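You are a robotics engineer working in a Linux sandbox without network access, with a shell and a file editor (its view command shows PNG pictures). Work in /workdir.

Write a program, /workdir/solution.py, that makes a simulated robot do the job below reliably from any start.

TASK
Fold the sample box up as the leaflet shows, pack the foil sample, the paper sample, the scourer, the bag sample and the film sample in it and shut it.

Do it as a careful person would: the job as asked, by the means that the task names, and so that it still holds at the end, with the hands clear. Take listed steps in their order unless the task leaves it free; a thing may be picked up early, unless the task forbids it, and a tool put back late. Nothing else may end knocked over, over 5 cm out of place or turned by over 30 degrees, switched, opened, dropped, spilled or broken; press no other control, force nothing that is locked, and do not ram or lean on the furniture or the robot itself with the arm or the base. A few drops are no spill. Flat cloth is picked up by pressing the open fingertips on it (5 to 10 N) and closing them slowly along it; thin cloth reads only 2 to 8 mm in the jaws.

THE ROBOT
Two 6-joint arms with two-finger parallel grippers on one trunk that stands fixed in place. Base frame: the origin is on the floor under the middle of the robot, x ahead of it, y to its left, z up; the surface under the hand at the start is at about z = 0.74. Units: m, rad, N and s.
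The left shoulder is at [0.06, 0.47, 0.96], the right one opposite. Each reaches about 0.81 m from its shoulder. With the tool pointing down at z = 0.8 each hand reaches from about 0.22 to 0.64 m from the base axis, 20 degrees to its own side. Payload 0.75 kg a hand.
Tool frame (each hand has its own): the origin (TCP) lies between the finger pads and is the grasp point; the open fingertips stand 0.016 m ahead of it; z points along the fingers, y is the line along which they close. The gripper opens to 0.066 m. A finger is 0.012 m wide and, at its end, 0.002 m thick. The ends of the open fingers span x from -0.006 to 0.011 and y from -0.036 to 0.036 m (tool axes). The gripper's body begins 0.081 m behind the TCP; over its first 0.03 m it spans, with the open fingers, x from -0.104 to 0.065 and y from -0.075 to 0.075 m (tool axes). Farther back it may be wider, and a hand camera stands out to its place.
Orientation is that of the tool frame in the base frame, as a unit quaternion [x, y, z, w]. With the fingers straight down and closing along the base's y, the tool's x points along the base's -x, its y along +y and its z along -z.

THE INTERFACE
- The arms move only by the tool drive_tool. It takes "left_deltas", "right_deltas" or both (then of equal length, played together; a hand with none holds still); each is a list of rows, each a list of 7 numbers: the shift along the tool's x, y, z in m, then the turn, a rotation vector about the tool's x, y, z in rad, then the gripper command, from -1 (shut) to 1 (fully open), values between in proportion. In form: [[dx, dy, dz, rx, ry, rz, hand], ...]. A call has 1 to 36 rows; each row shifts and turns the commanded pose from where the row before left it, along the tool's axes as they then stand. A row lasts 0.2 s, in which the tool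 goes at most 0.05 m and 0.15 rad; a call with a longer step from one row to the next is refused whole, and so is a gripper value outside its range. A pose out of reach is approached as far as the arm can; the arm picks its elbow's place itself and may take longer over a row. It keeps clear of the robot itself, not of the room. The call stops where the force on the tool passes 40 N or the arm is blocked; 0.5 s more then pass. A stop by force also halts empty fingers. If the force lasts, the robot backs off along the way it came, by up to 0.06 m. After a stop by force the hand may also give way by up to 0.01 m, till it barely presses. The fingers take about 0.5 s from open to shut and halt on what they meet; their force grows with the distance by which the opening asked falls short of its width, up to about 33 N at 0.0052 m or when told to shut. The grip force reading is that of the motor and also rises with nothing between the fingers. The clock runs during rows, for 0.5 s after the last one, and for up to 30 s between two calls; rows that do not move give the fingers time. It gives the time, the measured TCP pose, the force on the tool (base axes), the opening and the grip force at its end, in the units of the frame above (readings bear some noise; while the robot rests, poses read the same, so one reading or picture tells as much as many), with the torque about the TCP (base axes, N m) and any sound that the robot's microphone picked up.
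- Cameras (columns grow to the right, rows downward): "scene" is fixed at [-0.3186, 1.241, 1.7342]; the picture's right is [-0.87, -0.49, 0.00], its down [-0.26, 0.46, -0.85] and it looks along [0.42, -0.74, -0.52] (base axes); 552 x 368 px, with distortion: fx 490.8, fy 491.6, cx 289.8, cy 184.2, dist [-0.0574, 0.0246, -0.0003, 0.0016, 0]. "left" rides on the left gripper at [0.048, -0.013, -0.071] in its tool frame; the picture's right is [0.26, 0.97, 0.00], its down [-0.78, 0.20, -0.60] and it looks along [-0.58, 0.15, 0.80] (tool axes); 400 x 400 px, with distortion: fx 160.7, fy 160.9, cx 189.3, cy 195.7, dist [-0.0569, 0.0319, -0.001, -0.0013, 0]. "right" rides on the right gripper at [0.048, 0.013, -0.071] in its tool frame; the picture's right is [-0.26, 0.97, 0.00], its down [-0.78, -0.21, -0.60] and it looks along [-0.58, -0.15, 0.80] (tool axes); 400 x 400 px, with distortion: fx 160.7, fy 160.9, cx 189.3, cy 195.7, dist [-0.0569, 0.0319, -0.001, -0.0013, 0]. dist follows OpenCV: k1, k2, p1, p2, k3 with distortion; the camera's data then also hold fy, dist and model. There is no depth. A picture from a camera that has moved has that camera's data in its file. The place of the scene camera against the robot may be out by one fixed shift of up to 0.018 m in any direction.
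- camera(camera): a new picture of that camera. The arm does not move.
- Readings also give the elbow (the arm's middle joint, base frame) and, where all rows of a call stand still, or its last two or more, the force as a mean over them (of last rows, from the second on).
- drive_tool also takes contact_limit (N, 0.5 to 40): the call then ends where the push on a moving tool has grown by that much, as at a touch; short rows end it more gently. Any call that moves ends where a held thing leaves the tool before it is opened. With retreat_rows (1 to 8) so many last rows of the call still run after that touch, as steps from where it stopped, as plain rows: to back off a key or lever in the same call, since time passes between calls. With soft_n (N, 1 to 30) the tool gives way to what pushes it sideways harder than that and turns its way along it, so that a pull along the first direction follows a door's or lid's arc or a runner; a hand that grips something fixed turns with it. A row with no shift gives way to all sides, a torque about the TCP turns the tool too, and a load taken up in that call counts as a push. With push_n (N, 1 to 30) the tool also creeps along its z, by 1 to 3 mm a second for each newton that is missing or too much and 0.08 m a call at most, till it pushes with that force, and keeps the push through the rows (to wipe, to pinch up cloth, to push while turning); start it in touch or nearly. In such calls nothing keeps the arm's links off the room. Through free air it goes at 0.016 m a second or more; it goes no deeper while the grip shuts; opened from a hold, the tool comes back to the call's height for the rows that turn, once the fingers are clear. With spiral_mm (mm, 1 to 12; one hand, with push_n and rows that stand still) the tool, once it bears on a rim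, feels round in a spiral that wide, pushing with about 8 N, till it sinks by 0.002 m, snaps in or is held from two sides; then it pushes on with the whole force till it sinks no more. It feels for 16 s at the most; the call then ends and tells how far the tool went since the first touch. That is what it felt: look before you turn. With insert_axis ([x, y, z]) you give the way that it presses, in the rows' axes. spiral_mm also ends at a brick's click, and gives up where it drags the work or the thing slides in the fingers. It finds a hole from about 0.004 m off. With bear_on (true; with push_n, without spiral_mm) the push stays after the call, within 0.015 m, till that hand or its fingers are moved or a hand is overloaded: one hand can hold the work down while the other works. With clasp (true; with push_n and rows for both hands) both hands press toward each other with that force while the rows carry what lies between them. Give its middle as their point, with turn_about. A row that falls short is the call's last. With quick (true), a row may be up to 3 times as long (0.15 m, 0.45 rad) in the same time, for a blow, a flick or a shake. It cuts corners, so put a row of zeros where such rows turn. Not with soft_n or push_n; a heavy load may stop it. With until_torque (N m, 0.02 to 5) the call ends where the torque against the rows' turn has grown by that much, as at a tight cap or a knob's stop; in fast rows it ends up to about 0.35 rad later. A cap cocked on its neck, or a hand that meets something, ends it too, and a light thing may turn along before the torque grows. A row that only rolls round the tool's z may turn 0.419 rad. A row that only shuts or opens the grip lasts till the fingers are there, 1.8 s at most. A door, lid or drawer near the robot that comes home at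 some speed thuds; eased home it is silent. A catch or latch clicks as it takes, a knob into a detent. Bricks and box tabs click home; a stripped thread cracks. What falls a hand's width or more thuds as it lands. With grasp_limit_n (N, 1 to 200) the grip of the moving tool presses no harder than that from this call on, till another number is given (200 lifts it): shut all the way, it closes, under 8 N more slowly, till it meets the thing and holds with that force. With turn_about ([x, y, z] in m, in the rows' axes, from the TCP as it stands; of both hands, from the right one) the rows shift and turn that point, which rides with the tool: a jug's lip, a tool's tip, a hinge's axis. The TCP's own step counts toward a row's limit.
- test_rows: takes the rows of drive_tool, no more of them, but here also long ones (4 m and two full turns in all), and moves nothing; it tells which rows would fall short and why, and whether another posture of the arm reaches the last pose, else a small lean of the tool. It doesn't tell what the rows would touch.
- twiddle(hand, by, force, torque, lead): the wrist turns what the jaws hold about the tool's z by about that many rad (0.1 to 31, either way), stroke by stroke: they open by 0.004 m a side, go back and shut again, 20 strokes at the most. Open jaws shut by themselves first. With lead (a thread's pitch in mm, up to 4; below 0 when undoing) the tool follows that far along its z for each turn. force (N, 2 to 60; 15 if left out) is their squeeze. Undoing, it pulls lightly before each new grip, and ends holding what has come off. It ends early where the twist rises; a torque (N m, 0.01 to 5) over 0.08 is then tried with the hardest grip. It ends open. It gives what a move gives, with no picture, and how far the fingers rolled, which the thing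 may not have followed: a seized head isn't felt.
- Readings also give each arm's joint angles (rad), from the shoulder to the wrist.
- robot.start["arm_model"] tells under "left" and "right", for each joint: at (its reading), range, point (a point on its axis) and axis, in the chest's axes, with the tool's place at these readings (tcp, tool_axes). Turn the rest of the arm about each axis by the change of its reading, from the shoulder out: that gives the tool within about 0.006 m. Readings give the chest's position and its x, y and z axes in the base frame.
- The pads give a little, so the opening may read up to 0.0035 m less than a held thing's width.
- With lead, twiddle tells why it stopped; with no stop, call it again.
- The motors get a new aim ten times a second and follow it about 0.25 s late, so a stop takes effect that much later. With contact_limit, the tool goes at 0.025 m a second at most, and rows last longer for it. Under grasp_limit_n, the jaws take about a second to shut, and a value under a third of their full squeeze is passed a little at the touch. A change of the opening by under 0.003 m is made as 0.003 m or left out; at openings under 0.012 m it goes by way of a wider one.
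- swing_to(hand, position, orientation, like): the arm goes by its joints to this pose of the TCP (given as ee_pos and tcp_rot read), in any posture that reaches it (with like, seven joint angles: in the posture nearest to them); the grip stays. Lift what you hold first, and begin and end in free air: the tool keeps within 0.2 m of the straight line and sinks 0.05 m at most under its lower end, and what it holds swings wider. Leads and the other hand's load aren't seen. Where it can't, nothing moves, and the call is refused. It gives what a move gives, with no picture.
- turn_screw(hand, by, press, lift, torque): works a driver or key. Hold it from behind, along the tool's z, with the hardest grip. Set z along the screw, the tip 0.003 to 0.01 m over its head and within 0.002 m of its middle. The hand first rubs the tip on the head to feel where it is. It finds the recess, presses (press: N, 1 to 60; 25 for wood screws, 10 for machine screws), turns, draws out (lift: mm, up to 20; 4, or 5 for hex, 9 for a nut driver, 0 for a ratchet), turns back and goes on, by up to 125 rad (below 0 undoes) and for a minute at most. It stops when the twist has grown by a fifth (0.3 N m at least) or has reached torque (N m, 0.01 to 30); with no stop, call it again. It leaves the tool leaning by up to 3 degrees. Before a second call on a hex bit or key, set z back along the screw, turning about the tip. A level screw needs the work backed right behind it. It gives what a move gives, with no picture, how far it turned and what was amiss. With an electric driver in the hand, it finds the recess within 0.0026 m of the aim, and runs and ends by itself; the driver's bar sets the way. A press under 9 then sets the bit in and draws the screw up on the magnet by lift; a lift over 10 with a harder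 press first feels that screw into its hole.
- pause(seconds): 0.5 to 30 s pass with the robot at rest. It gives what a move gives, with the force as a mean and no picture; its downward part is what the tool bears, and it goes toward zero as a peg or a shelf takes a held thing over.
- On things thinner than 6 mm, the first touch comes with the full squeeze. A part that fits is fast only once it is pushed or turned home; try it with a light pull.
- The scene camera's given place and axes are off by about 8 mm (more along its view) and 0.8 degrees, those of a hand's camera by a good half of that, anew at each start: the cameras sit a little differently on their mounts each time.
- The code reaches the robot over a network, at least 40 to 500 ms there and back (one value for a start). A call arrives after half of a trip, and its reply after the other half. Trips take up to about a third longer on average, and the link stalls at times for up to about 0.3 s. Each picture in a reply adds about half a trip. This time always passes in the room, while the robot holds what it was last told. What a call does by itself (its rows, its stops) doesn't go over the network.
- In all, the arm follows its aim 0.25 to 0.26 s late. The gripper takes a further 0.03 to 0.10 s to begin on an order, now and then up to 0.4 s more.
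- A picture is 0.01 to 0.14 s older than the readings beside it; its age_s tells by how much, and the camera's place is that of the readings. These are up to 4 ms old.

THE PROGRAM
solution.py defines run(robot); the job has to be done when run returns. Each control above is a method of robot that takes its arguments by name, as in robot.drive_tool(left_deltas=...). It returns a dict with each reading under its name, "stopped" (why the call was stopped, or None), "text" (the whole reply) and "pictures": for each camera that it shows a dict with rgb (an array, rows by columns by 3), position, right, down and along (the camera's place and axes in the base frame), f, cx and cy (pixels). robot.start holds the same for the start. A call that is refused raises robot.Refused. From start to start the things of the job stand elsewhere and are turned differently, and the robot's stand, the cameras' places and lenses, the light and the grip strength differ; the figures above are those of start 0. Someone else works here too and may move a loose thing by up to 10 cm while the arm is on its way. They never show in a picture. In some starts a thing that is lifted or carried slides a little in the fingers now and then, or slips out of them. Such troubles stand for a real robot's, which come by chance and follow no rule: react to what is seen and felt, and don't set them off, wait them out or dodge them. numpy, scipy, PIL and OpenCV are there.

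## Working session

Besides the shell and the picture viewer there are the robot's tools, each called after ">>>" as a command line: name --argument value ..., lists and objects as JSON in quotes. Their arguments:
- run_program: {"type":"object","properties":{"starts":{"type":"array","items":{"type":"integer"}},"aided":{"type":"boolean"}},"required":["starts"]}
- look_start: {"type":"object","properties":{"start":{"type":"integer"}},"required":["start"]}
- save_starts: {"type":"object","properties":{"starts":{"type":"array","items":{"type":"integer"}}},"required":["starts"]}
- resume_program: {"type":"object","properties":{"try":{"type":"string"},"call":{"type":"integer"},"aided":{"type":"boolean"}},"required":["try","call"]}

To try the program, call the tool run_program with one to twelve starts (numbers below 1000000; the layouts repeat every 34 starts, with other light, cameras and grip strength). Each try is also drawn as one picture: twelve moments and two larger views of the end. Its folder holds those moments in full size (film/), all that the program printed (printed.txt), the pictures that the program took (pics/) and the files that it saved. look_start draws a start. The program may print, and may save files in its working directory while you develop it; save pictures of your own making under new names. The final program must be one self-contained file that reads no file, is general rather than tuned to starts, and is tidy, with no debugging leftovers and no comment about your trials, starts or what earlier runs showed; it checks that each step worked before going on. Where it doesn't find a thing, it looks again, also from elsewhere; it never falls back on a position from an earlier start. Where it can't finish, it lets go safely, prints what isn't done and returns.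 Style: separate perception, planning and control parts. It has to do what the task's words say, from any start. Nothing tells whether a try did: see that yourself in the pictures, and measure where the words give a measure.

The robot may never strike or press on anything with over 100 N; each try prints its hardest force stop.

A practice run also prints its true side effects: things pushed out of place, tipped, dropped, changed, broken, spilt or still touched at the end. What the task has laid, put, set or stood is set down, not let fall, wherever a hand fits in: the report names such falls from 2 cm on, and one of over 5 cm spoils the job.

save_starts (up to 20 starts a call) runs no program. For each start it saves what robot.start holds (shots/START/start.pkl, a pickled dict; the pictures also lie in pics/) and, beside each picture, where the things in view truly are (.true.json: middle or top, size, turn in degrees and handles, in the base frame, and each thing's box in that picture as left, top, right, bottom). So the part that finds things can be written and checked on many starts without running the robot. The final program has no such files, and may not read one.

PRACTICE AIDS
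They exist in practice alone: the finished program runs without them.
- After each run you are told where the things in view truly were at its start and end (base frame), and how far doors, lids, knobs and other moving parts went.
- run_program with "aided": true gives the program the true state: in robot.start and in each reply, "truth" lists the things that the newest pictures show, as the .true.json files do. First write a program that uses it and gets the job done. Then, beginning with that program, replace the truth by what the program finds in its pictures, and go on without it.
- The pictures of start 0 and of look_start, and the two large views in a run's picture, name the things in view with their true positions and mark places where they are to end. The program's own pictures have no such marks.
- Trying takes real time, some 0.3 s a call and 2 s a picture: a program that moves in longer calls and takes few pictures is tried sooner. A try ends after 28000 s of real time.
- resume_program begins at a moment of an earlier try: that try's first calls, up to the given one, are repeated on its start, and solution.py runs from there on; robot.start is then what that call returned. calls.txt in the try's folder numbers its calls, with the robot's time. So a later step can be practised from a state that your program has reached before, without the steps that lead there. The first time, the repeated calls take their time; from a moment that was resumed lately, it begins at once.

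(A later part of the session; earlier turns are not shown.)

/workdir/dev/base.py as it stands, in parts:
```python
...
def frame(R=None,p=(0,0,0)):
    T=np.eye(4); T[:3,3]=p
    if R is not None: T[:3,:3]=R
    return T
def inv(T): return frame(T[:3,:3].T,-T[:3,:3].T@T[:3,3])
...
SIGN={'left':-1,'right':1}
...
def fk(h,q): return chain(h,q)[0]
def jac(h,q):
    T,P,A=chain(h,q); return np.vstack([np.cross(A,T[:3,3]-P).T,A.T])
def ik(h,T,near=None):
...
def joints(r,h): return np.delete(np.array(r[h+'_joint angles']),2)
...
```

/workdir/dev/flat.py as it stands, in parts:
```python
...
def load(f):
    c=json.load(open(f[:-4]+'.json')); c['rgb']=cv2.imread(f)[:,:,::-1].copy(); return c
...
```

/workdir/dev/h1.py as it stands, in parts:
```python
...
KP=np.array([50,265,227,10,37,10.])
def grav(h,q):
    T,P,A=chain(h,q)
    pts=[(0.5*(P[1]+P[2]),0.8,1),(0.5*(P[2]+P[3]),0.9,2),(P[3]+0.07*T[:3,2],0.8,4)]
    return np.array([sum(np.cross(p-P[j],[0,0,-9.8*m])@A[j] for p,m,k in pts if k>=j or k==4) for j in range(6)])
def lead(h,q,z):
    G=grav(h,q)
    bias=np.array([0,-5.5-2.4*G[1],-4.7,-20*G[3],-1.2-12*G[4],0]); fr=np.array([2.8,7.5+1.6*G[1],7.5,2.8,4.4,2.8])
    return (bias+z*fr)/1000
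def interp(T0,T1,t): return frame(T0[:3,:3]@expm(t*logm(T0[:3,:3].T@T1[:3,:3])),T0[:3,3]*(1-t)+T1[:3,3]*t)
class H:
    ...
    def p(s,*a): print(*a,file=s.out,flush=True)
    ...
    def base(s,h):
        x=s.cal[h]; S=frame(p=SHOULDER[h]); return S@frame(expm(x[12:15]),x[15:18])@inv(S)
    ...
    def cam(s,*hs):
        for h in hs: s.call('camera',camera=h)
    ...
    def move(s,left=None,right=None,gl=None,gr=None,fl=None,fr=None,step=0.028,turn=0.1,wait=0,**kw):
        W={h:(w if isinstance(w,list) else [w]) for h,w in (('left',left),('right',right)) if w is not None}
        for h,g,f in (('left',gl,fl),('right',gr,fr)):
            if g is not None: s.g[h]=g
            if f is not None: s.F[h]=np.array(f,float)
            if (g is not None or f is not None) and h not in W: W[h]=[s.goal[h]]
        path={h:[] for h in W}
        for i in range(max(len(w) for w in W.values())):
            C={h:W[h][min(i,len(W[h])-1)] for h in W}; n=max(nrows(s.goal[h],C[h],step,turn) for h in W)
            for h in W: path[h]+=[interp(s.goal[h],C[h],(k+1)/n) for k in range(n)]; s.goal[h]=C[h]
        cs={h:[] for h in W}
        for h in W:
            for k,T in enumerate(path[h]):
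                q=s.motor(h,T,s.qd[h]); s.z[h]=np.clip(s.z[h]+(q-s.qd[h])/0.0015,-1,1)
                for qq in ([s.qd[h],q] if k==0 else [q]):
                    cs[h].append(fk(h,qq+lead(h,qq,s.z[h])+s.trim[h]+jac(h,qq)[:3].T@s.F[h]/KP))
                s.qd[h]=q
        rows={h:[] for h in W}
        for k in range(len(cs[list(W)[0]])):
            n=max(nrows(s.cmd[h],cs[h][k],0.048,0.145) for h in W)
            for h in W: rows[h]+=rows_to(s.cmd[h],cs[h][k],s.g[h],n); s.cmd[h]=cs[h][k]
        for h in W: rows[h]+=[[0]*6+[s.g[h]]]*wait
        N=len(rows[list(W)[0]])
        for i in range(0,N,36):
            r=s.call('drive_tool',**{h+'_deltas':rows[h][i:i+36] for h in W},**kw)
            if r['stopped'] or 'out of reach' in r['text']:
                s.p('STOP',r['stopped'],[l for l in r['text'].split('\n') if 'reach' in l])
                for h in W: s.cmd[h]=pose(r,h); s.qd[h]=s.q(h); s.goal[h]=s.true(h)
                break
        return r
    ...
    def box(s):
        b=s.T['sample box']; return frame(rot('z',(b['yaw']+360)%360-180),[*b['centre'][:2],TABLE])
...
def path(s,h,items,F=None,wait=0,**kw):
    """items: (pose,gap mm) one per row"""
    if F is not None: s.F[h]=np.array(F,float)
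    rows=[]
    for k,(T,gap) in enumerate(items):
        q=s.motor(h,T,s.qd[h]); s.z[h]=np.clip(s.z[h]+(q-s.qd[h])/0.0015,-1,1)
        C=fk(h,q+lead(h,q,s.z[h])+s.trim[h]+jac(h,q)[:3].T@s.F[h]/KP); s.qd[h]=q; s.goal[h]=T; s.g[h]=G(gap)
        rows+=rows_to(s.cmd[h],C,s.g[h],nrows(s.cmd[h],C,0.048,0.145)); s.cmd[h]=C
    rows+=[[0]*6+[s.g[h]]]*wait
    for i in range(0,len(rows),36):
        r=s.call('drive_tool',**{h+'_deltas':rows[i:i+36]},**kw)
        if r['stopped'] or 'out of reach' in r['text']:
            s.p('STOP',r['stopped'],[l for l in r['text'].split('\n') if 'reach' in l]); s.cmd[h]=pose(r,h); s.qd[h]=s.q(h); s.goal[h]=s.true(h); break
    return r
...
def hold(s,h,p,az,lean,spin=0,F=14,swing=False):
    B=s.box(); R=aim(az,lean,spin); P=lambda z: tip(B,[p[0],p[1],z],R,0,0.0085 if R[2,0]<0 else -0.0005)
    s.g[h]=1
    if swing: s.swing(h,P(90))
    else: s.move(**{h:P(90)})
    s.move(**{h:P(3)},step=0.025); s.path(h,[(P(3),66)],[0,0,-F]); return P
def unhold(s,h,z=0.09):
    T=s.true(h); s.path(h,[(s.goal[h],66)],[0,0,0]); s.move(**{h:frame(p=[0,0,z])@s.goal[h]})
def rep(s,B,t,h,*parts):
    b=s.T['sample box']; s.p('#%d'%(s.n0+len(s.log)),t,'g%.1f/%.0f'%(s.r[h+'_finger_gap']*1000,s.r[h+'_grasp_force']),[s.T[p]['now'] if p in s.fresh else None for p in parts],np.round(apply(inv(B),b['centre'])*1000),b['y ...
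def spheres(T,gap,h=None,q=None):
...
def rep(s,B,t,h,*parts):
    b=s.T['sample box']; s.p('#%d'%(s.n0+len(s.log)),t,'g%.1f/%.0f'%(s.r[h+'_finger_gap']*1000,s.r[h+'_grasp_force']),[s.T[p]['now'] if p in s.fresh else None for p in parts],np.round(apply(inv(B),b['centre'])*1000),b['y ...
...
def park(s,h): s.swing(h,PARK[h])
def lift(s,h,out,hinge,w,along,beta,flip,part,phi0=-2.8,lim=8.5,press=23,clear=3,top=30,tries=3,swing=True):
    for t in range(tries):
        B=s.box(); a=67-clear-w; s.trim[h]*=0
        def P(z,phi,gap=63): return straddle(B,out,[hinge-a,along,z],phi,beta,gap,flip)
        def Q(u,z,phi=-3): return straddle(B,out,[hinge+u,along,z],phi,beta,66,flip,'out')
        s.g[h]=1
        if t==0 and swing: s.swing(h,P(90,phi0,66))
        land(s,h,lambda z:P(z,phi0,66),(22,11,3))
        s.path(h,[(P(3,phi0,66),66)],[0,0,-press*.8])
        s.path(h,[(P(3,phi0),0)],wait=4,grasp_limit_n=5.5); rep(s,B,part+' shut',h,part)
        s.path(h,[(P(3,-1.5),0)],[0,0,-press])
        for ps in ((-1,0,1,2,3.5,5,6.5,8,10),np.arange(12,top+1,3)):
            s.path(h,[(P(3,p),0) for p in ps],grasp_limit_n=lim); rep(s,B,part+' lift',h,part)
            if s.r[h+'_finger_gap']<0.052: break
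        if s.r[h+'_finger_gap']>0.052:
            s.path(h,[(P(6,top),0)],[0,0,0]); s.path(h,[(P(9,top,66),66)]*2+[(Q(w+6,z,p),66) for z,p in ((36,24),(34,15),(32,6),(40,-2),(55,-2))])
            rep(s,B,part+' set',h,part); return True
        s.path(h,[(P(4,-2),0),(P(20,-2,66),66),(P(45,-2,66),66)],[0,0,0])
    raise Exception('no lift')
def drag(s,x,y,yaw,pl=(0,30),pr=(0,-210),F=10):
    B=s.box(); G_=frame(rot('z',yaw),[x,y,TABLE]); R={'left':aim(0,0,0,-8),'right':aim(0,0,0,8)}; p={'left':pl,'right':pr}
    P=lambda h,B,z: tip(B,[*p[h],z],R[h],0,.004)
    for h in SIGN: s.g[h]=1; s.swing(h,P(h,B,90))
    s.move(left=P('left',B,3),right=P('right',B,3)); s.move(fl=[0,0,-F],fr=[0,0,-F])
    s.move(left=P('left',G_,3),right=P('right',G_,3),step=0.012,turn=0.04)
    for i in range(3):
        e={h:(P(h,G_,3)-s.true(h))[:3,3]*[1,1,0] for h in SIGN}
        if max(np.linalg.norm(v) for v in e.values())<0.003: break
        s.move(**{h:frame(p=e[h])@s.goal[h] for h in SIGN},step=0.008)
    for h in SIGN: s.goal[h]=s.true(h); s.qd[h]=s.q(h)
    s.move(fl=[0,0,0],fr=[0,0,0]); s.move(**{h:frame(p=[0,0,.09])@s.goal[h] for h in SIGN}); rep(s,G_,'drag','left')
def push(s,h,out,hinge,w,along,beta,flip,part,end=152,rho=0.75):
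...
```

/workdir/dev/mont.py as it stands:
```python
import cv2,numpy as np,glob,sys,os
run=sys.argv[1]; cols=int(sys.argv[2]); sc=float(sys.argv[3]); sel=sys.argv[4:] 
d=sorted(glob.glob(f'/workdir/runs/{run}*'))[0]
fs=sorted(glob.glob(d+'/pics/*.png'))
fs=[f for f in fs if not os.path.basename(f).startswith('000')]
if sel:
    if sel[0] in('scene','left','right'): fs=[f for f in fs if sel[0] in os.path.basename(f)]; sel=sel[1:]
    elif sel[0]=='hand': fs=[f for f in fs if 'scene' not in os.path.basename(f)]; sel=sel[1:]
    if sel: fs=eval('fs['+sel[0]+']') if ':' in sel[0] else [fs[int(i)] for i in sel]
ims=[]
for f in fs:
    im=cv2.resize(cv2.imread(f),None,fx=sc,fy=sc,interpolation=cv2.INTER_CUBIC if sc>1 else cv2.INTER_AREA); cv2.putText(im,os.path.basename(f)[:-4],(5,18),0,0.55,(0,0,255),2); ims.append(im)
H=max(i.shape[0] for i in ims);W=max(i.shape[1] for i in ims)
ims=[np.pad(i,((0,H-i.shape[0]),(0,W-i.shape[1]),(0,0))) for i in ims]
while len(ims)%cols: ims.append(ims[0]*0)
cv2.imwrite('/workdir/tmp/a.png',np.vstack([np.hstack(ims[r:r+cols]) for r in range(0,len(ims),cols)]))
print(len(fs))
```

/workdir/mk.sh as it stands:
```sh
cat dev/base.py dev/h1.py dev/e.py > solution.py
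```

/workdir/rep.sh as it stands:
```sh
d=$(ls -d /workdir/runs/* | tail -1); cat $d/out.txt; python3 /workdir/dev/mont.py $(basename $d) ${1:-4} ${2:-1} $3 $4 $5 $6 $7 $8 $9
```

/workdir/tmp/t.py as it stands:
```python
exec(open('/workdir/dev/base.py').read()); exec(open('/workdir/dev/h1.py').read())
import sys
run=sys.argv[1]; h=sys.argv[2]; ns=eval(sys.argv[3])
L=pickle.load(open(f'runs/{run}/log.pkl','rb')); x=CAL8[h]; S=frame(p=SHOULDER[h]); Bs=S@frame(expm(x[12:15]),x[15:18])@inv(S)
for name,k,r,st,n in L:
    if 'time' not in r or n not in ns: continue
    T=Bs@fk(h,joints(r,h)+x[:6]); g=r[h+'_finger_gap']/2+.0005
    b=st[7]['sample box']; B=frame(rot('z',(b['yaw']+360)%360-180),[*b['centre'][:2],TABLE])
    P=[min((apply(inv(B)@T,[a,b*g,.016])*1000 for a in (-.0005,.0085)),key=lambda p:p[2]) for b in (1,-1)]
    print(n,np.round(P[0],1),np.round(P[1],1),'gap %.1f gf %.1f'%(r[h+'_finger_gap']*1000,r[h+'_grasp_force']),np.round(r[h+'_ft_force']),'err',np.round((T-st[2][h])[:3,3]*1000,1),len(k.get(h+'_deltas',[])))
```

>>> run_program --starts '[8]' --aided true

```text
start 8: the program crashed; ended at 60 s after 37 calls; force stops 1, the hardest at 40 N; side effects: none; picture: runs/029_start8/film.png
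truly, at the start (base frame, m): sample box middle [0.435, 0.021, 0.741], turned -179.0 degrees; foil sample middle [0.352, 0.297, 0.751], turned -5.0 degrees; sample box inside top [0.435, 0.019, 0.743], turned -179.0 degrees; paper sample middle [0.37, 0.386, 0.751], turned -163.0 degrees; scourer middle [0.618, -0.522, 0.751], turned 153.0 degrees; bag sample middle [0.338, -0.469, 0.753], turned 20.0 degrees; film sample middle [0.549, -0.414, 0.753], turned 32.0 degrees; sample box lid flap middle [0.439, -0.315, 0.741], turned to 0.0 degrees (shut 90.0, open 0.0); sample box lid middle [0.437, -0.208, 0.741], turned to 0.0 degrees (shut 90.0, open 0.0); sample box left lid wing middle [0.563, -0.21, 0.741], turned to 0.0 degrees (shut 90.0, open 0.0); sample box right lid wing middle [0.311, -0.213, 0.741], turned to 0.0 degrees (shut 90.0, open 0.0); sample box right side middle [0.298, 0.019, 0.741], turned to 0.0 degrees (shut 90.0, open 0.0); sample box right front ear middle [0.297, 0.134, 0.741], turned to -0.0 degrees (shut 90.0, open 0.0); sample box back wall middle [0.436, -0.096, 0.741], turned to -0.0 degrees (shut 90.0, open 0.0); sample box front wall middle [0.433, 0.137, 0.741], turned to -0.0 degrees (shut 90.0, open 0.0); sample box right back ear middle [0.3, -0.096, 0.741], turned to 0.0 degrees (shut 90.0, open 0.0)
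truly, at the end (base frame, m): sample box middle [0.431, 0.058, 0.742], turned 179.0 degrees; foil sample middle [0.352, 0.297, 0.751], turned -5.0 degrees; sample box inside top [0.431, 0.056, 0.743], turned 179.0 degrees; paper sample middle [0.37, 0.386, 0.751], turned -163.0 degrees; scourer middle [0.618, -0.522, 0.751], turned 153.0 degrees; bag sample middle [0.338, -0.469, 0.753], turned 20.0 degrees; film sample middle [0.549, -0.414, 0.753], turned 32.0 degrees; sample box left side middle [0.568, 0.055, 0.742], turned to 0.0 degrees (shut 90.0, open 0.0); sample box left front ear middle [0.57, 0.17, 0.742], turned to 0.0 degrees (shut 90.0, open 0.0); sample box front wall middle [0.434, 0.175, 0.742], turned to 0.0 degrees (shut 90.0, open 0.0); sample box left back ear middle [0.565, -0.06, 0.742], turned to 0.0 degrees (shut 90.0, open 0.0); sample box wall top middle [0.434, 0.206, 0.742], turned to 0.0 degrees (shut 90.0, open 0.0); sample box inner wall middle [0.435, 0.236, 0.742], turned to 0.0 degrees (shut 90.0, open 0.0); sample box back wall middle [0.429, -0.059, 0.742], turned to -0.0 degrees (shut 90.0, open 0.0); sample box lid flap middle [0.424, -0.277, 0.742], turned to 0.0 degrees (shut 90.0, open 0.0); leaflet middle [0.782, -0.072, 0.873], turned -110.0 degrees
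truly, parts that move: sample box lid flap turns from 90 (shut) to 0 (open) degrees: 0 at the start, 0 to 0 on the way, 0 at the end; sample box lid turns from 90 (shut) to 0 (open) degrees: 0 at the start, 0 to 0 on the way, 0 at the end; sample box left lid wing turns from 90 (shut) to 0 (open) degrees: 0 at the start, 0 to 0 on the way, 0 at the end; sample box right lid wing turns from 90 (shut) to 0 (open) degrees: 0 at the start, 0 to 0 on the way, 0 at the end; sample box right side turns from 90 (shut) to 0 (open) degrees: 0 at the start, 0 to 0 on the way, 0 at the end; sample box right front ear turns from 90 (shut) to 0 (open) degrees: -0 at the start, -0 to -0 on the way, 0 at the end; sample box back wall turns from 90 (shut) to 0 (open) degrees: -0 at the start, -0 to -0 on the way, -0 at the end; sample box front wall turns from 90 (shut) to 0 (open) degrees: -0 at the start, -0 to -0 on the way, 0 at the end
Traceback (most recent call last):
  File "solution.py", line 156, in run
    try: exp(s)
         ~~~^^^
  File "solution.py", line 259, in exp
    lift(s,*a)
    ~~~~^^^^^^
  File "solution.py", line 234, in lift
    raise Exception('no lift')
Exception: no lift
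```

```bash
cd /workdir; sh rep.sh 2 1.5 | cut -c1-260
```

```text
#11 drag g65.9/0 [] [15. -5.  2.] -175.0 0 ap117 tip [ 4. 35. 93.]
#18 left side shut g57.5/10 [0.0] [-2.  7.  2.] -175.0 0 ap342 tip [133.  60.   4.]
#20 left side lift g12.4/1 [0.0] [ 4. 10.  2.] -176.0 0 ap335 tip [120.  64.   4.]
#26 left side shut g59.4/9 [-0.0] [-0. 11.  2.] -177.0 0 ap352 tip [134.  64.   3.]
#28 left side lift g8.9/1 [0.1] [ 9. 14.  2.] -178.0 0 ap344 tip [121.  67.   5.]
STOP stopped in row 2 (left hand): the force on the tool passed its limit at 40 N (the readings are from after the stop); the commanded pose is now the measured one []
#34 left side shut g60.2/6 [0.1] [-1.  5.  2.] -179.0 0 ap353 tip [132.  57.   3.]
#36 left side lift g15.7/0 [0.0] [ 9. 14.  2.] 179.0 0 ap352 tip [125.  68.   5.]
1
```

```bash
cd /workdir; python3 - <<'E'
s=open('dev/h1.py').read()
s=s.replace('''def lead(h,q,z):
    G=grav(h,q)
    bias=np.array([0,-5.5-2.4*G[1],-4.7,-20*G[3],-1.2-12*G[4],0]); fr=np.array([2.8,7.5+1.6*G[1],7.5,2.8,4.4,2.8])
    return (bias+z*fr)/1000''','''def lead(h,q,z,F=np.zeros(3)):
    G=grav(h,q); tau=jac(h,q)[:3].T@F
    bias=np.array([0,-5.5-2.4*G[1],-4.7,-20*G[3],-1.2-12*G[4],0]); fr=np.array([2.8,7.5+1.6*abs(G[1]-tau[1]),7.5,2.8,4.4,2.8])
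    if F.any(): fr*=0.6
    return (bias+z*fr)/1000+tau/KP''')
s=s.replace("qq+lead(h,qq,s.z[h])+s.trim[h]+jac(h,qq)[:3].T@s.F[h]/KP","qq+lead(h,qq,s.z[h],s.F[h])+s.trim[h]")
s=s.replace("q+lead(h,q,s.z[h])+s.trim[h]+jac(h,q)[:3].T@s.F[h]/KP","q+lead(h,q,s.z[h],s.F[h])+s.trim[h]")
s=s.replace("press=23,","press=19,").replace("[0,0,-press*.8]","[0,0,-press]").replace("pr=(0,-210),F=10","pr=(0,-210),F=14")
open('dev/h1.py','w').write(s)
E
cat > dev/e.py <<'E'
def exp(s):
    s.cam('scene'); drag(s,0.335,0.03,10); park(s,'right')
    a=('left',0,109,55.4,55,0,1,'left side')
    lift(s,*a)
    hold(s,'right',(-55,-50),80,18,0,F=14,swing=True)
    push(s,*a)
    unhold(s,'right'); drag(s,0.395,0.02,0); park(s,'right')
    a=('left',180,109,55.4,-55,0,-1,'right side')
    lift(s,*a)
    hold(s,'right',(40,-50),80,22,0,F=14,swing=True)
    push(s,*a)
    unhold(s,'right'); park(s,'right'); s.cam('scene','left'); rep(s,s.box(),'end','left','left side','right side')
E
sh mk.sh; python3 dev/dry.py 0.35 0.03 10 2>&1 | tail -5; grep -o "ap[-0-9]*" tmp/dry/out.txt | tr '\n' ' '
```

```text
dry ok 99
ap103 ap331 ap312 ap295 ap289 ap94 ap73 ap59 ap40 ap27 ap16 ap10 ap5 ap9 ap70 ap101 ap278 ap269 ap274 ap239 ap79 ap64 ap51 ap34 ap22 ap13 ap8 ap6 ap5 ap61 ap220 
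```

```bash
cd /workdir; sed -i "s/(-55,-50),80,18,0/(-55,-60),80,24,0/; s/(40,-50),80,22,0/(50,-60),85,25,0/" dev/e.py; sh mk.sh
```

```text
(no output)
```

>>> run_program --starts '[8]' --aided true

```text
start 8: the program crashed; ended at 63 s after 39 calls; force stops 1, the hardest at 40 N; side effects: none; picture: runs/030_start8/film.png
truly, at the start (base frame, m): sample box middle [0.435, 0.021, 0.741], turned -179.0 degrees; foil sample middle [0.352, 0.297, 0.751], turned -5.0 degrees; sample box inside top [0.435, 0.019, 0.743], turned -179.0 degrees; paper sample middle [0.37, 0.386, 0.751], turned -163.0 degrees; scourer middle [0.618, -0.522, 0.751], turned 153.0 degrees; bag sample middle [0.338, -0.469, 0.753], turned 20.0 degrees; film sample middle [0.549, -0.414, 0.753], turned 32.0 degrees; sample box lid flap middle [0.439, -0.315, 0.741], turned to 0.0 degrees (shut 90.0, open 0.0); sample box lid middle [0.437, -0.208, 0.741], turned to 0.0 degrees (shut 90.0, open 0.0); sample box left lid wing middle [0.563, -0.21, 0.741], turned to 0.0 degrees (shut 90.0, open 0.0); sample box right lid wing middle [0.311, -0.213, 0.741], turned to 0.0 degrees (shut 90.0, open 0.0); sample box right side middle [0.298, 0.019, 0.741], turned to 0.0 degrees (shut 90.0, open 0.0); sample box right front ear middle [0.297, 0.134, 0.741], turned to -0.0 degrees (shut 90.0, open 0.0); sample box back wall middle [0.436, -0.096, 0.741], turned to -0.0 degrees (shut 90.0, open 0.0); sample box front wall middle [0.433, 0.137, 0.741], turned to -0.0 degrees (shut 90.0, open 0.0); sample box right back ear middle [0.3, -0.096, 0.741], turned to 0.0 degrees (shut 90.0, open 0.0)
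truly, at the end (base frame, m): sample box middle [0.367, 0.033, 0.742], turned -174.0 degrees; foil sample middle [0.352, 0.297, 0.751], turned -5.0 degrees; sample box inside top [0.367, 0.031, 0.743], turned -174.0 degrees; paper sample middle [0.37, 0.386, 0.751], turned -163.0 degrees; scourer middle [0.618, -0.522, 0.751], turned 153.0 degrees; bag sample middle [0.338, -0.469, 0.753], turned 20.0 degrees; film sample middle [0.549, -0.414, 0.753], turned 32.0 degrees; sample box left side middle [0.503, 0.048, 0.742], turned to 0.1 degrees (shut 90.0, open 0.0); sample box left front ear middle [0.49, 0.162, 0.742], turned to 0.0 degrees (shut 90.0, open 0.0); sample box front wall middle [0.354, 0.149, 0.742], turned to 0.0 degrees (shut 90.0, open 0.0); sample box wall top middle [0.351, 0.18, 0.742], turned to 0.0 degrees (shut 90.0, open 0.0); sample box left back ear middle [0.515, -0.066, 0.742], turned to 0.0 degrees (shut 90.0, open 0.0); sample box inner wall middle [0.347, 0.21, 0.742], turned to 0.0 degrees (shut 90.0, open 0.0); sample box back wall middle [0.38, -0.083, 0.742], turned to 0.0 degrees (shut 90.0, open 0.0); sample box lid flap middle [0.404, -0.3, 0.742], turned to 0.1 degrees (shut 90.0, open 0.0); sample box lid middle [0.392, -0.194, 0.742], turned to -0.0 degrees (shut 90.0, open 0.0)
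truly, parts that move: sample box lid flap turns from 90 (shut) to 0 (open) degrees: 0 at the start, 0 to 0.1 on the way, 0.1 at the end; sample box lid turns from 90 (shut) to 0 (open) degrees: 0 at the start, 0 to 0 on the way, -0 at the end; sample box left lid wing turns from 90 (shut) to 0 (open) degrees: 0 at the start, 0 to 0.1 on the way, 0.1 at the end; sample box right lid wing turns from 90 (shut) to 0 (open) degrees: 0 at the start, 0 to 0.1 on the way, 0.1 at the end; sample box right side turns from 90 (shut) to 0 (open) degrees: 0 at the start, 0 to 0 on the way, 0 at the end; sample box right front ear turns from 90 (shut) to 0 (open) degrees: -0 at the start, -0 to -0 on the way, 0 at the end; sample box back wall turns from 90 (shut) to 0 (open) degrees: -0 at the start, -0 to -0 on the way, 0 at the end; sample box front wall turns from 90 (shut) to 0 (open) degrees: -0 at the start, -0 to -0 on the way, 0 at the end
Traceback (most recent call last):
  File "solution.py", line 157, in run
    try: exp(s)
         ~~~^^^
  File "solution.py", line 260, in exp
    lift(s,*a)
    ~~~~^^^^^^
  File "solution.py", line 235, in lift
    raise Exception('no lift')
Exception: no lift
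```

```bash
cd /workdir; sh rep.sh 2 1.5 | cut -c1-260
```

```text
STOP stopped in row 2 (left hand): the force on the tool passed its limit at 40 N (the readings are from after the stop); the commanded pose is now the measured one []
#11 drag g65.9/0 [] [16. -6.  2.] -173.0 0 ap114 tip [  4.  32. 103.]
#18 left side shut g64.5/4 [0.5] [0. 1. 1.] -173.0 0 ap309 tip [132.  55.   1.]
#20 left side lift g62.4/7 [12.2] [-2.  1.  1.] -172.0 0 ap298 tip [129.  59.   7.]
#21 left side lift g30.0/0 [0.0] [-2.  1.  2.] -172.0 0 ap282 tip [112.  61.   9.]
#27 left side shut g61.8/6 [0.4] [-1.  0.  2.] -173.0 0 ap318 tip [133.  58.   1.]
#29 left side lift g47.3/0 [0.0] [-2.  1.  2.] -173.0 0 ap303 tip [124.  60.   5.]
#35 left side shut g61.3/4 [0.1] [-2.  3.  2.] -173.0 0 ap319 tip [132.  57.   1.]
#37 left side lift g60.2/6 [11.5] [-3.  2.  1.] -172.0 0 ap306 tip [130.  58.   6.]
#38 left side lift g26.2/0 [0.1] [-2.  2.  2.] -172.0 0 ap286 tip [113.  58.   9.]
1
```

```bash
cd /workdir; python3 tmp/t.py 030_start8 left 'range(4,11)' | cut -c1-150;  python3 tmp/t.py 030_start8 left 'range(16,22)'; cat > dev/e.py <<'E'
def exp(s):
    s.cam('scene')
    for a in (('left',180,109,55.4,-55,0,-1,'right side'),('left',90,151,53,0,0,1,'inner wall'),('right',180,104.4,48.3,245,0,1,'right lid wing'),('right',-90,312,49,0,0,1,'lid flap'),('right',0,104.4,48.3,-255,0,1,'left lid wing')):
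        if a[-1]=='right lid wing': park(s,'left')
        try: lift(s,*a)
        except Exception as e: s.p(a[-1],e)
        s.move(**{a[0]:frame(p=[-.02,0,.05])@s.goal[a[0]]})
E
sh mk.sh; python3 dev/dry.py 0.435 0.02 1 2>&1 | tail -5; grep unreach tmp/dry/out.txt
```

```text
4 [ 4.2 62.6  1.8] [ 3.9 -3.6 11.4] gap 65.9 gf 0.0 [ 3. -3. 13.] err [-0.4 -0.5  3.6] 5
5 [-5.  62.6  2.4] [-6.  -2.7 11. ] gap 64.8 gf 0.2 [ 10. -15.  16.] err [-1.1 -0.3  3.8] 2
6 [-20.1  74.6   2.4] [-18.5   8.6  10.9] gap 65.6 gf 0.1 [ 16. -11.  12.] err [11.1  7.7  3.9] 10
7 [-21.5  74.3   1.7] [-19.7   7.9   9.6] gap 65.9 gf 0.1 [13.  2. 13.] err [14.9 13.6  3. ] 3
8 [-21.   73.2   2.9] [-18.9   6.7  10.1] gap 65.9 gf 0.4 [-0. 23. 21.] err [16.5 18.4  3.8] 2
9 [-21.4  73.6   2.7] [-19.2   7.1   9.4] gap 65.9 gf 0.1 [0. 0. 0.] err [17.8 23.3  3.4] 2
10 [-20.6  72.    4.3] [-18.7   5.5  11.1] gap 65.9 gf 0.1 [-3.  4. -0.] err [ 0.9 -1.6  1.6] 2
16 [166.6  58.8   1.9] [99.7 59.   4.9] gap 65.9 gf 0.1 [ 6. -5.  5.] err [-0.7 -0.6  2.1] 3
17 [166.6  50.3   0.1] [99.7 50.6  2.7] gap 65.9 gf 0.1 [ 18. -17.  15.] err [-0.8 -0.2  0. ] 1
18 [164.4  49.5   0. ] [99.  50.   2.2] gap 64.5 gf 4.4 [ 21. -21.  12.] err [-0.8  0.  -0.3] 5
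19 [164.9  50.6   2.1] [99.6 51.1  2.9] gap 64.3 gf 4.4 [ 20. -19.  12.] err [-0.3  1.2  0.3] 1
20 [163.   59.7  11.7] [100.4  60.4   2. ] gap 62.4 gf 7.4 [ 18. -13.  12.] err [-3.2  3.7 -1.7] 9
21 [128.5  62.6  15.7] [100.5  61.    2.3] gap 30.0 gf 0.0 [ 10. -11.  12.] err [-15.5   3.6  -9.3] 7
dry ok 86
```

>>> run_program --starts '[8]' --aided true

```text
start 8: the program ran to its end; ended at 178 s after 104 calls; force stops 0; side effects: none; picture: runs/031_start8/film.png
truly, at the start (base frame, m): sample box middle [0.435, 0.021, 0.741], turned -179.0 degrees; foil sample middle [0.352, 0.297, 0.751], turned -5.0 degrees; sample box inside top [0.435, 0.019, 0.743], turned -179.0 degrees; paper sample middle [0.37, 0.386, 0.751], turned -163.0 degrees; scourer middle [0.618, -0.522, 0.751], turned 153.0 degrees; bag sample middle [0.338, -0.469, 0.753], turned 20.0 degrees; film sample middle [0.549, -0.414, 0.753], turned 32.0 degrees; sample box lid flap middle [0.439, -0.315, 0.741], turned to 0.0 degrees (shut 90.0, open 0.0); sample box lid middle [0.437, -0.208, 0.741], turned to 0.0 degrees (shut 90.0, open 0.0); sample box left lid wing middle [0.563, -0.21, 0.741], turned to 0.0 degrees (shut 90.0, open 0.0); sample box right lid wing middle [0.311, -0.213, 0.741], turned to 0.0 degrees (shut 90.0, open 0.0); sample box right side middle [0.298, 0.019, 0.741], turned to 0.0 degrees (shut 90.0, open 0.0); sample box right front ear middle [0.297, 0.134, 0.741], turned to -0.0 degrees (shut 90.0, open 0.0); sample box back wall middle [0.436, -0.096, 0.741], turned to -0.0 degrees (shut 90.0, open 0.0); sample box front wall middle [0.433, 0.137, 0.741], turned to -0.0 degrees (shut 90.0, open 0.0); sample box right back ear middle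 [0.3, -0.096, 0.741], turned to 0.0 degrees (shut 90.0, open 0.0)
truly, at the end (base frame, m): sample box middle [0.436, 0.01, 0.742], turned 179.0 degrees; foil sample middle [0.352, 0.297, 0.751], turned -5.0 degrees; sample box inside top [0.436, 0.009, 0.743], turned 179.0 degrees; paper sample middle [0.37, 0.386, 0.751], turned -163.0 degrees; scourer middle [0.618, -0.522, 0.751], turned 153.0 degrees; bag sample middle [0.338, -0.469, 0.753], turned 20.0 degrees; film sample middle [0.549, -0.414, 0.753], turned 32.0 degrees; sample box left lid wing middle [0.556, -0.224, 0.748], turned to 17.2 degrees (shut 90.0, open 0.0); sample box lid middle [0.431, -0.218, 0.741], turned to 0.0 degrees (shut 90.0, open 0.0); sample box lid flap middle [0.428, -0.324, 0.747], turned to 14.5 degrees (shut 90.0, open 0.0); sample box left back ear middle [0.57, -0.108, 0.742], turned to 0.0 degrees (shut 90.0, open 0.0); sample box back wall middle [0.433, -0.106, 0.742], turned to -0.0 degrees (shut 90.0, open 0.0); sample box right lid wing middle [0.305, -0.219, 0.747], turned to 15.2 degrees (shut 90.0, open 0.0); sample box left side middle [0.572, 0.007, 0.742], turned to 0.0 degrees (shut 90.0, open 0.0); sample box inner wall middle [0.439, 0.188, 0.742], turned to -1.1 degrees (shut 90.0, open 0.0); leaflet middle [0.782, -0.072, 0.873], turned -110.0 degrees
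truly, parts that move: sample box lid flap turns from 90 (shut) to 0 (open) degrees: 0 at the start, 0 to 38.4 on the way, 14.5 at the end; sample box lid turns from 90 (shut) to 0 (open) degrees: 0 at the start, 0 to 0 on the way, 0 at the end; sample box left lid wing turns from 90 (shut) to 0 (open) degrees: 0 at the start, 0 to 43.3 on the way, 17.2 at the end; sample box right lid wing turns from 90 (shut) to 0 (open) degrees: 0 at the start, 0 to 39 on the way, 15.2 at the end; sample box right side turns from 90 (shut) to 0 (open) degrees: 0 at the start, 0 to 11.4 on the way, 0 at the end; sample box right front ear turns from 90 (shut) to 0 (open) degrees: -0 at the start, -0 to -0 on the way, 0 at the end; sample box back wall turns from 90 (shut) to 0 (open) degrees: -0 at the start, -0.1 to -0 on the way, -0 at the end; sample box front wall turns from 90 (shut) to 0 (open) degrees: -0 at the start, -0 to 0.1 on the way, 0.1 at the end
```

```bash
cd /workdir; sh rep.sh 2 1.5 | cut -c1-260
```

```text
#7 right side shut g59.9/6 [-0.0] [-2.  0.  2.] -179.0 0 ap292 tip [-135.   56.    1.]
#9 right side lift g58.3/9 [11.4] [-2. -1.  1.] 179.0 0 ap282 tip [-133.   59.    7.]
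#10 right side lift g20.0/0 [0.0] [0. 8. 2.] 178.0 0 ap278 tip [-111.   71.    7.]
#16 right side shut g58.3/4 [0.0] [-2.  1.  2.] -179.0 0 ap303 tip [-137.   56.    1.]
#18 right side lift g35.4/0 [0.3] [-2.  3.  2.] 180.0 0 ap292 tip [-129.   61.    5.]
#24 right side shut g57.8/6 [0.0] [-1.  0.  1.] 180.0 0 ap310 tip [-136.   57.    0.]
#26 right side lift g42.9/0 [0.0] [-1.  2.  2.] 179.0 0 ap298 tip [-129.   61.    5.]
right side no lift
#34 inner wall shut g60.2/11 [0.0] [-0.  1.  2.] 178.0 0 ap440 tip [  0. 174.   1.]
#36 inner wall lift g59.7/7 [6.3] [-0.  2.  2.] 179.0 0 ap399 tip [ -0. 173.   7.]
#37 inner wall lift g58.6/7 [14.8] [ 3. -4.  2.] -179.0 0 ap336 tip [ -3. 164.  16.]
#39 inner wall set g65.9/0 [-1.2] [ 3. -6.  2.] -179.0 0 ap421 tip [  2. 175.  56.]
#47 right lid wing shut g62.1/5 [0.0] [-1.  0.  2.] -179.0 0 ap394 tip [-122. -245.    1.]
#49 right lid wing lift g60.5/5 [14.7] [-2. -1.  2.] -178.0 0 ap390 tip [-120. -247.    8.]
#50 right lid wing lift g33.5/0 [2.5] [-4. -9.  2.] -178.0 0 ap400 tip [-105. -257.   11.]
#56 right lid wing shut g62.4/5 [2.5] [-1.  0.  2.] -179.0 0 ap402 tip [-124. -247.    1.]
#58 right lid wing lift g59.4/5 [17.3] [-1.  0.  2.] -179.0 0 ap398 tip [-120. -248.    7.]
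#59 right lid wing lift g56.7/5 [39.0] [ 1. -1.  2.] -177.0 0 ap399 tip [-110. -252.   16.]
#61 right lid wing set g65.9/0 [15.2] [ 2. -1.  2.] -177.0 0 ap385 tip [-121. -244.   56.]
#68 lid flap shut g62.1/7 [0.0] [0. 0. 2.] -177.0 0 ap546 tip [  -2. -329.    1.]
#70 lid flap lift g61.3/8 [15.0] [0. 0. 2.] -177.0 0 ap518 tip [  -2. -329.    8.]
#71 lid flap lift g30.0/0 [2.0] [-1. -1.  2.] -178.0 0 ap450 tip [  -8. -312.   10.]
#77 lid flap shut g61.3/6 [2.3] [-0.  0.  2.] -177.0 0 ap558 tip [   1. -329.    2.]
#79 lid flap lift g60.2/6 [17.0] [-0.  0.  2.] -177.0 0 ap530 tip [  -1. -328.    8.]
#80 lid flap lift g57.5/8 [38.4] [11.  6.  2.] -180.0 0 ap465 tip [  -4. -318.   16.]
#82 lid flap set g65.9/0 [14.5] [12.  9.  2.] -180.0 0 ap548 tip [   0. -334.   57.]
#89 left lid wing shut g62.4/4 [0.5] [0. 0. 2.] -180.0 0 ap503 tip [ 121. -255.    2.]
#91 left lid wing lift g61.3/6 [16.3] [ 0. -1.  2.] 180.0 0 ap496 tip [ 119. -256.    8.]
#92 left lid wing lift g24.3/0 [4.0] [ 2. -2.  2.] 180.0 0 ap494 tip [ 104. -258.   10.]
#98 left lid wing shut g60.5/7 [4.2] [ 1. -0.  2.] -179.0 0 ap507 tip [ 121. -255.    2.]
#100 left lid wing lift g59.4/8 [19.7] [0. 0. 2.] -180.0 0 ap500 tip [ 118. -257.    8.]
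#101 left lid wing lift g55.9/6 [43.3] [2. 1. 2.] 179.0 0 ap497 tip [ 112. -258.   17.]
#103 left lid wing set g65.6/0 [17.2] [1. 1. 2.] 179.0 0 ap495 tip [ 126. -256.   60.]
1
```

```bash
cd /workdir; cat > tmp/t4.py <<'E'
exec(open('/workdir/dev/base.py').read()); exec(open('/workdir/dev/h1.py').read())
import sys
run=sys.argv[1]; h=sys.argv[2]; ns=eval(sys.argv[3])
L=pickle.load(open(f'runs/{run}/log.pkl','rb'))
for name,k,r,st,n in L:
    if 'time' not in r or n not in ns: continue
    q=joints(r,h); J=jac(h,q); tau=J.T@np.r_[r[h+'_ft_force'],r[h+'_ft_torque']]; T=fk(h,q)
    print(n,'tau',np.round(tau,2),'dq(mrad)',np.round((q-st[4][h])*1000),'Ftool',np.round(T[:3,:3].T@r[h+'_ft_force']),'Mtool',np.round(T[:3,:3].T@r[h+'_ft_torque'],2),'g %.1f/%.1f'%(r[h+'_finger_gap']*1000,r[h+'_grasp_force']))
E
python3 tmp/t4.py 031_start8 left '[5,6,7,8,9,10,35,36,37]'; python3 tmp/t4.py 031_start8 right '[46,47,48,49,50,58,59,69,70,71,79,80,90,91,92,100,101]'
```

```text
5 tau [-0.4  -1.47  0.12 -0.12  0.44 -0.01] dq(mrad) [-2. -1.  2.  3. -3. -2.] Ftool [ 3. -0. -4.] Mtool [-0.03 -0.13  0.01] g 65.9/0.0
6 tau [-0.3  -7.9  -6.72  0.11 -1.99  0.  ] dq(mrad) [-0.  0. -0.  1. -1.  8.] Ftool [ -9.   4. -12.] Mtool [ 0.22 -0.12 -0.  ] g 65.6/0.0
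7 tau [ 1.1  -5.72 -0.8   0.41  0.95  0.15] dq(mrad) [ 5. -1.  4. -2.  2.  9.] Ftool [  5.  -5. -15.] Mtool [-0.26 -0.35 -0.15] g 59.9/6.1
8 tau [ 1.76 -6.48 -0.89  0.05  1.09  0.02] dq(mrad) [ 5. -3.  8. -6. -2.  3.] Ftool [  6.  -7. -17.] Mtool [-0.9  -0.19 -0.02] g 59.7/5.0
9 tau [ 3.21 -4.97  1.64  0.69  2.72  0.03] dq(mrad) [ 14.  -3.  10. -46.  -2.  11.] Ftool [ 10. -15. -13.] Mtool [-0.78 -0.26 -0.03] g 58.3/9.0
10 tau [ 1.16 -4.05 -0.3   0.73  1.75 -0.04] dq(mrad) [   5.    2.    8. -125.  -33.   -5.] Ftool [ 4. -9. -8.] Mtool [-0.01 -0.05  0.04] g 20.0/0.1
35 tau [ 0.98 -5.79 -0.49  0.71  1.05  0.04] dq(mrad) [  2.  -2.   8. -14. -11.  14.] Ftool [  8.   3. -16.] Mtool [ 0.78 -0.16 -0.04] g 60.2/6.3
36 tau [-1.3  -5.22  0.92 -0.42  2.18 -0.25] dq(mrad) [ -7.  -3.  11.  10. -13.  -6.] Ftool [  7.  13. -14.] Mtool [ 0.68 -0.14  0.25] g 59.7/6.9
37 tau [-4.29 -5.4   2.71 -1.39  4.54 -0.01] dq(mrad) [-20. -13.  13.  68. -31.   8.] Ftool [  6.  26. -10.] Mtool [ 0.64 -0.06  0.01] g 58.6/7.1
46 tau [ 0.87 -6.02 -4.1   0.36 -0.19 -0.04] dq(mrad) [-3.  2. -6. -0.  4.  5.] Ftool [ -5.  -1. -17.] Mtool [-0.57  0.39 -0.04] g 65.9/0.1
47 tau [ 1.17 -4.84 -0.44  0.53  0.8   0.04] dq(mrad) [ 4.  0.  0. -1.  4. 11.] Ftool [  3.   7. -16.] Mtool [ 0.13 -0.44  0.04] g 62.1/4.9
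48 tau [ 1.26 -3.14  0.94  0.25  0.88  0.01] dq(mrad) [ 5. -2.  4. -4. -2.  8.] Ftool [  4.   8. -11.] Mtool [ 0.78 -0.42  0.01] g 61.6/3.4
49 tau [ 2.18 -2.66  2.98  0.43  2.28 -0.  ] dq(mrad) [ 12.  -3.   7. -35. -13.  19.] Ftool [ 6. 16. -9.] Mtool [ 0.97 -0.28 -0.  ] g 60.5/4.6
50 tau [ 1.72 -1.52  3.02  0.28  2.48 -0.09] dq(mrad) [  3.   1.   6. -85. -45.  -1.] Ftool [ 5. 15. -2.] Mtool [ 0.54 -0.15 -0.09] g 33.5/0.2
58 tau [ 1.99 -4.18  2.87  0.44  2.72  0.04] dq(mrad) [ 10.  -3.   9. -33. -12.  21.] Ftool [  7.  18. -15.] Mtool [ 1.01 -0.3   0.04] g 59.4/5.2
59 tau [ 3.48 -4.88  2.26  1.27  3.4  -0.11] dq(mrad) [ 17. -14.  14. -74. -44.  10.] Ftool [ 3. 23. -8.] Mtool [ 0.96 -0.2  -0.11] g 56.7/5.3
69 tau [ 0.83 -3.95  1.37  0.65  1.58  0.06] dq(mrad) [  4.  -3.   7. -11.  -6.   7.] Ftool [-12.   2. -13.] Mtool [0.71 0.56 0.06] g 62.1/7.2
70 tau [-1.91 -4.92  1.9  -0.59  2.47 -0.32] dq(mrad) [-4. -4.  9. 13. -9. -9.] Ftool [-11.  14. -15.] Mtool [ 0.9   0.39 -0.32] g 61.3/8.0
71 tau [-1.74 -2.62  1.17 -0.67  1.85  0.02] dq(mrad) [ -4.  -3.   9.  86. -40.  13.] Ftool [-4. 11. -5.] Mtool [0.3  0.21 0.02] g 30.0/0.1
79 tau [-1.39 -3.94  1.71 -0.4   2.02 -0.29] dq(mrad) [ -5.  -5.  10.  13. -14. -15.] Ftool [ -9.  11. -12.] Mtool [ 0.8   0.36 -0.29] g 60.2/5.7
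80 tau [-3.55 -5.46  1.75 -1.36  3.4  -0.09] dq(mrad) [-17. -14.   9.  76. -33.  -7.] Ftool [ -7.  21. -11.] Mtool [ 0.69  0.3  -0.09] g 57.5/8.5
90 tau [  0.63 -10.74  -9.82   0.95  -3.44   0.04] dq(mrad) [  5.  -3.   4. -16.  -5.   5.] Ftool [ 12.  17. -14.] Mtool [ 0.86 -0.03  0.04] g 62.4/4.5
91 tau [ -0.85  -9.82 -10.31  -0.29  -3.8   -0.13] dq(mrad) [-1. -4.  8.  1. -1. -2.] Ftool [10. 21. -9.] Mtool [ 0.77 -0.2  -0.13] g 61.3/5.9
92 tau [ 0.5  -3.93 -2.96 -0.26 -0.72 -0.01] dq(mrad) [ 0. -1. 20. 71. 14. -5.] Ftool [ 3.  4. -5.] Mtool [ 0.06 -0.18 -0.01] g 24.3/0.1
100 tau [  0.13 -10.54 -10.92   0.01  -4.11  -0.17] dq(mrad) [-1. -2.  3. -2. 10. -5.] Ftool [ 12.  21. -10.] Mtool [ 0.79 -0.15 -0.17] g 59.4/8.3
101 tau [ 0.25 -9.36 -9.79 -1.03 -3.01 -0.18] dq(mrad) [ -1.  -2.  -2.  48.  28. -11.] Ftool [10. 18. -5.] Mtool [ 0.56 -0.34 -0.18] g 55.9/6.0
```

```bash
cd /workdir; cat > tmp/kp.py <<'E'
exec(open('/workdir/dev/base.py').read()); exec(open('/workdir/dev/h1.py').read())
import glob
D={h:[] for h in SIGN}
for run in ('021','024','025','027','031'):
    L=pickle.load(open(glob.glob(f'runs/{run}_*')[0]+'/log.pkl','rb'))
    for name,k,r,st,n in L:
        if name!='drive_tool' or r['stopped'] or 'push_n' in k or 'out of reach' in r['text']: continue
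        for h in SIGN:
            if h+'_deltas' not in k: continue
            q=joints(r,h); qc=ik(h,st[0][h],q)
            if qc is None: continue
            tau=jac(h,q).T@np.r_[r[h+'_ft_force'],r[h+'_ft_torque']]
            D[h].append(np.r_[tau,q-qc,grav(h,q),st[3][h],st[5][h][2],int(run)])
for h in SIGN:
    A=np.array(D[h]); A=A[A[:,25]!=24]; print(h,len(A))
    for j in range(6):
        X=np.c_[A[:,6+j],A[:,12+j],np.ones(len(A))]; w=np.ones(len(A))
        for it in range(8):
            c=np.linalg.lstsq(X*w[:,None],A[:,j]*w,rcond=None)[0]; r=A[:,j]-X@c; w=1/np.sqrt(1+(r/(1.5*np.median(abs(r))))**2)
        free=A[:,24]==0; X2=np.c_[A[free,18+j],A[free,18+j]*np.abs(A[free,12+j]),A[free,12+j],np.ones(free.sum())]; c2=np.linalg.lstsq(X2,A[free,j],rcond=None)[0]
        print(j,'KP,G,1',c,'res %.3f'%np.median(abs(r)),'sd tau %.2f'%A[:,j].std(),'| free tau~z,z|G|,G,1',c2,'res %.2f'%np.median(abs(A[free,j]-X2@c2)),'G',A[:,12+j].min().round(2),A[:,12+j].max().round(2))
E
python3 tmp/kp.py
```

```text
left 303
0 KP,G,1 [130.229   0.      0.141] res 0.349 sd tau 0.94 | free tau~z,z|G|,G,1 [-0.341  0.     0.     0.096] res 0.26 G 0.0 0.0
1 KP,G,1 [162.037  -0.727   1.262] res 2.372 sd tau 5.09 | free tau~z,z|G|,G,1 [-2.338 -0.045  0.392 -1.972] res 1.40 G 6.65 9.54
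2 KP,G,1 [395.32    0.313  -3.259] res 1.774 sd tau 5.35 | free tau~z,z|G|,G,1 [-1.357 -0.571 -0.149  1.356] res 1.10 G 2.55 3.57
3 KP,G,1 [13.303 -2.49  -0.114] res 0.180 sd tau 0.39 | free tau~z,z|G|,G,1 [-0.114  2.527  0.547 -0.04 ] res 0.11 G -0.15 0.14
4 KP,G,1 [ 5.179 -2.22  -0.301] res 1.915 sd tau 2.79 | free tau~z,z|G|,G,1 [-0.749  5.18   0.269  0.569] res 1.56 G -0.2 0.14
5 KP,G,1 [ 5.676  0.    -0.007] res 0.044 sd tau 0.09 | free tau~z,z|G|,G,1 [-0.007 -0.     0.    -0.013] res 0.04 G -0.0 0.0
right 158
0 KP,G,1 [134.911   0.      0.093] res 0.410 sd tau 0.97 | free tau~z,z|G|,G,1 [-0.191  0.     0.     0.147] res 0.28 G 0.0 0.0
1 KP,G,1 [141.808  -0.844   2.162] res 2.544 sd tau 4.19 | free tau~z,z|G|,G,1 [-0.237 -0.277  0.507 -3.126] res 0.97 G 4.7 9.27
2 KP,G,1 [392.159  -1.561   2.531] res 1.685 sd tau 4.75 | free tau~z,z|G|,G,1 [ 0.639 -1.192  0.169  0.026] res 1.09 G 1.97 3.54
3 KP,G,1 [52.206 -3.107 -0.048] res 0.221 sd tau 0.79 | free tau~z,z|G|,G,1 [-0.088  2.068  1.58   0.046] res 0.14 G -0.2 0.15
4 KP,G,1 [-23.707 -20.317  -0.99 ] res 1.782 sd tau 2.56 | free tau~z,z|G|,G,1 [-0.521 -3.638 -3.736  0.336] res 1.27 G -0.28 0.14
5 KP,G,1 [ 7.199 -0.     0.019] res 0.045 sd tau 0.12 | free tau~z,z|G|,G,1 [-0.006 -0.    -0.     0.004] res 0.02 G -0.0 0.0
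```

```bash
cd /workdir; cat > tmp/kp2.py <<'E'
exec(open('/workdir/dev/base.py').read()); exec(open('/workdir/dev/h1.py').read())
import glob
D=[]
for run in ('021','025','027','031','029','030'):
    L=pickle.load(open(glob.glob(f'runs/{run}_*')[0]+'/log.pkl','rb')); bad={h:False for h in SIGN}
    for name,k,r,st,n in L:
        if name=='swing_to': bad[k['hand']]=False
        if name!='drive_tool': continue
        for h in SIGN:
            if h+'_deltas' not in k: continue
            if r['stopped'] or 'push_n' in k or 'out of reach' in r['text']: bad[h]=True
            if bad[h]: continue
            q=joints(r,h); qc=ik(h,st[0][h],q)
            if qc is not None: D.append((h,q,q-qc,np.array(r[h+'_ft_force']),np.array(r[h+'_ft_torque']),st[5][h][2],st[3][h]))
print(len(D))
def maps(h,q):
    J=jac(h,q); Jv=J[:3]
    yield 'full',np.linalg.inv(J.T)[:3]
    yield 'pinv',np.linalg.pinv(Jv.T)
    yield 'first3',np.c_[np.linalg.inv(Jv[:,:3].T),np.zeros((3,3))]
    for lam in (.01,.03,.06): yield 'damp%g'%lam,(np.linalg.inv(J@J.T+lam**2*np.eye(6))@J)[:3]
for name in [n for n,_ in maps('left',D[0][1])]:
    X=[];Y=[]
    for h,q,d,F,M,p,z in D:
        A=dict(maps(h,q))[name]; G=grav(h,q)
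        X.append(np.c_[A*d,A[:,1:5]*G[1:5],A[:,1:5]]); Y.append(F)
    X=np.vstack(X);Y=np.hstack(Y); w=np.ones(len(Y))
    for it in range(8):
        c=np.linalg.lstsq(X*w[:,None],Y*w,rcond=None)[0]; r=Y-X@c; w=1/np.sqrt(1+(r/(2*np.median(abs(r))))**2)
    print(name,np.round(c,1),'res %.2f'%np.median(abs(r)))
E
python3 tmp/kp2.py
```

```text
474
full [ 145.9  122.4  183.8 -232.8 -105.6    5.4   -0.4   -0.4   -2.1    3.5   -1.1   -0.9    0.3    0. ] res 2.96
pinv [154.8 176.5 527.9  94.5 270.5  -0.   -0.9  -1.7  10.9   2.9   2.2   3.2   0.4  -1.4] res 3.12
first3 [159.5 141.  247.7   0.   -0.    0.   -1.   -1.9   0.    0.    3.3   3.2   0.    0. ] res 4.02
damp0.01 [ 146.1  123.3  185.4 -234.2 -104.8    5.3   -0.4   -0.4   -2.1    3.5   -1.1   -0.8    0.3    0. ] res 2.97
damp0.03 [ 147.8  130.8  198.4 -243.9  -97.8    4.4   -0.4   -0.4   -2.5    3.5   -1.    -0.8    0.3   -0. ] res 2.93
damp0.06 [ 155.4  153.2  241.  -249.9  -71.2    1.6   -0.5   -0.5   -3.1    3.2   -0.9   -0.7    0.4   -0.3] res 2.65
```

```bash
cd /workdir; python3 - <<'E'
s=open('dev/h1.py').read()
s=s.replace("for ps in ((-1,0,1,2,3.5,5,6.5,8,10),np.arange(12,top+1,3)):","for ps in ((-1,0,1,2,3.5,5,6.5,8,10),(11,12),(13,14),(15.5,17),np.arange(19,top+1,2.7)):")
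s=s.replace("grasp_limit_n=5.5)","grasp_limit_n=lim*.65)")
s=s.replace("s.p('#%d'%(s.n0+len(s.log)),t,'g%.1f/%.0f'","s.p('#%d'%(s.n0+len(s.log)),t,'F',np.round(s.r[h+'_ft_force']),'g%.1f/%.0f'")
open('dev/h1.py','w').write(s)
E
cat > dev/e.py <<'E'
def exp(s):
    s.cam('scene')
    for a in (('left',180,109,55.4,-55,0,-1,'right side'),('right',180,104.4,48.3,245,0,1,'right lid wing'),('right',-90,312,49,0,0,1,'lid flap')):
        if a[-1]=='right lid wing': park(s,'left')
        try: lift(s,*a,press=28,lim=14,tries=2)
        except Exception as e: s.p(a[-1],e)
        s.move(**{a[0]:frame(p=[-.02,0,.05])@s.goal[a[0]]})
E
sh mk.sh; python3 dev/dry.py 0.435 0.02 1 2>&1 | tail -5; grep unreach tmp/dry/out.txt
```

```text
dry ok 60
```

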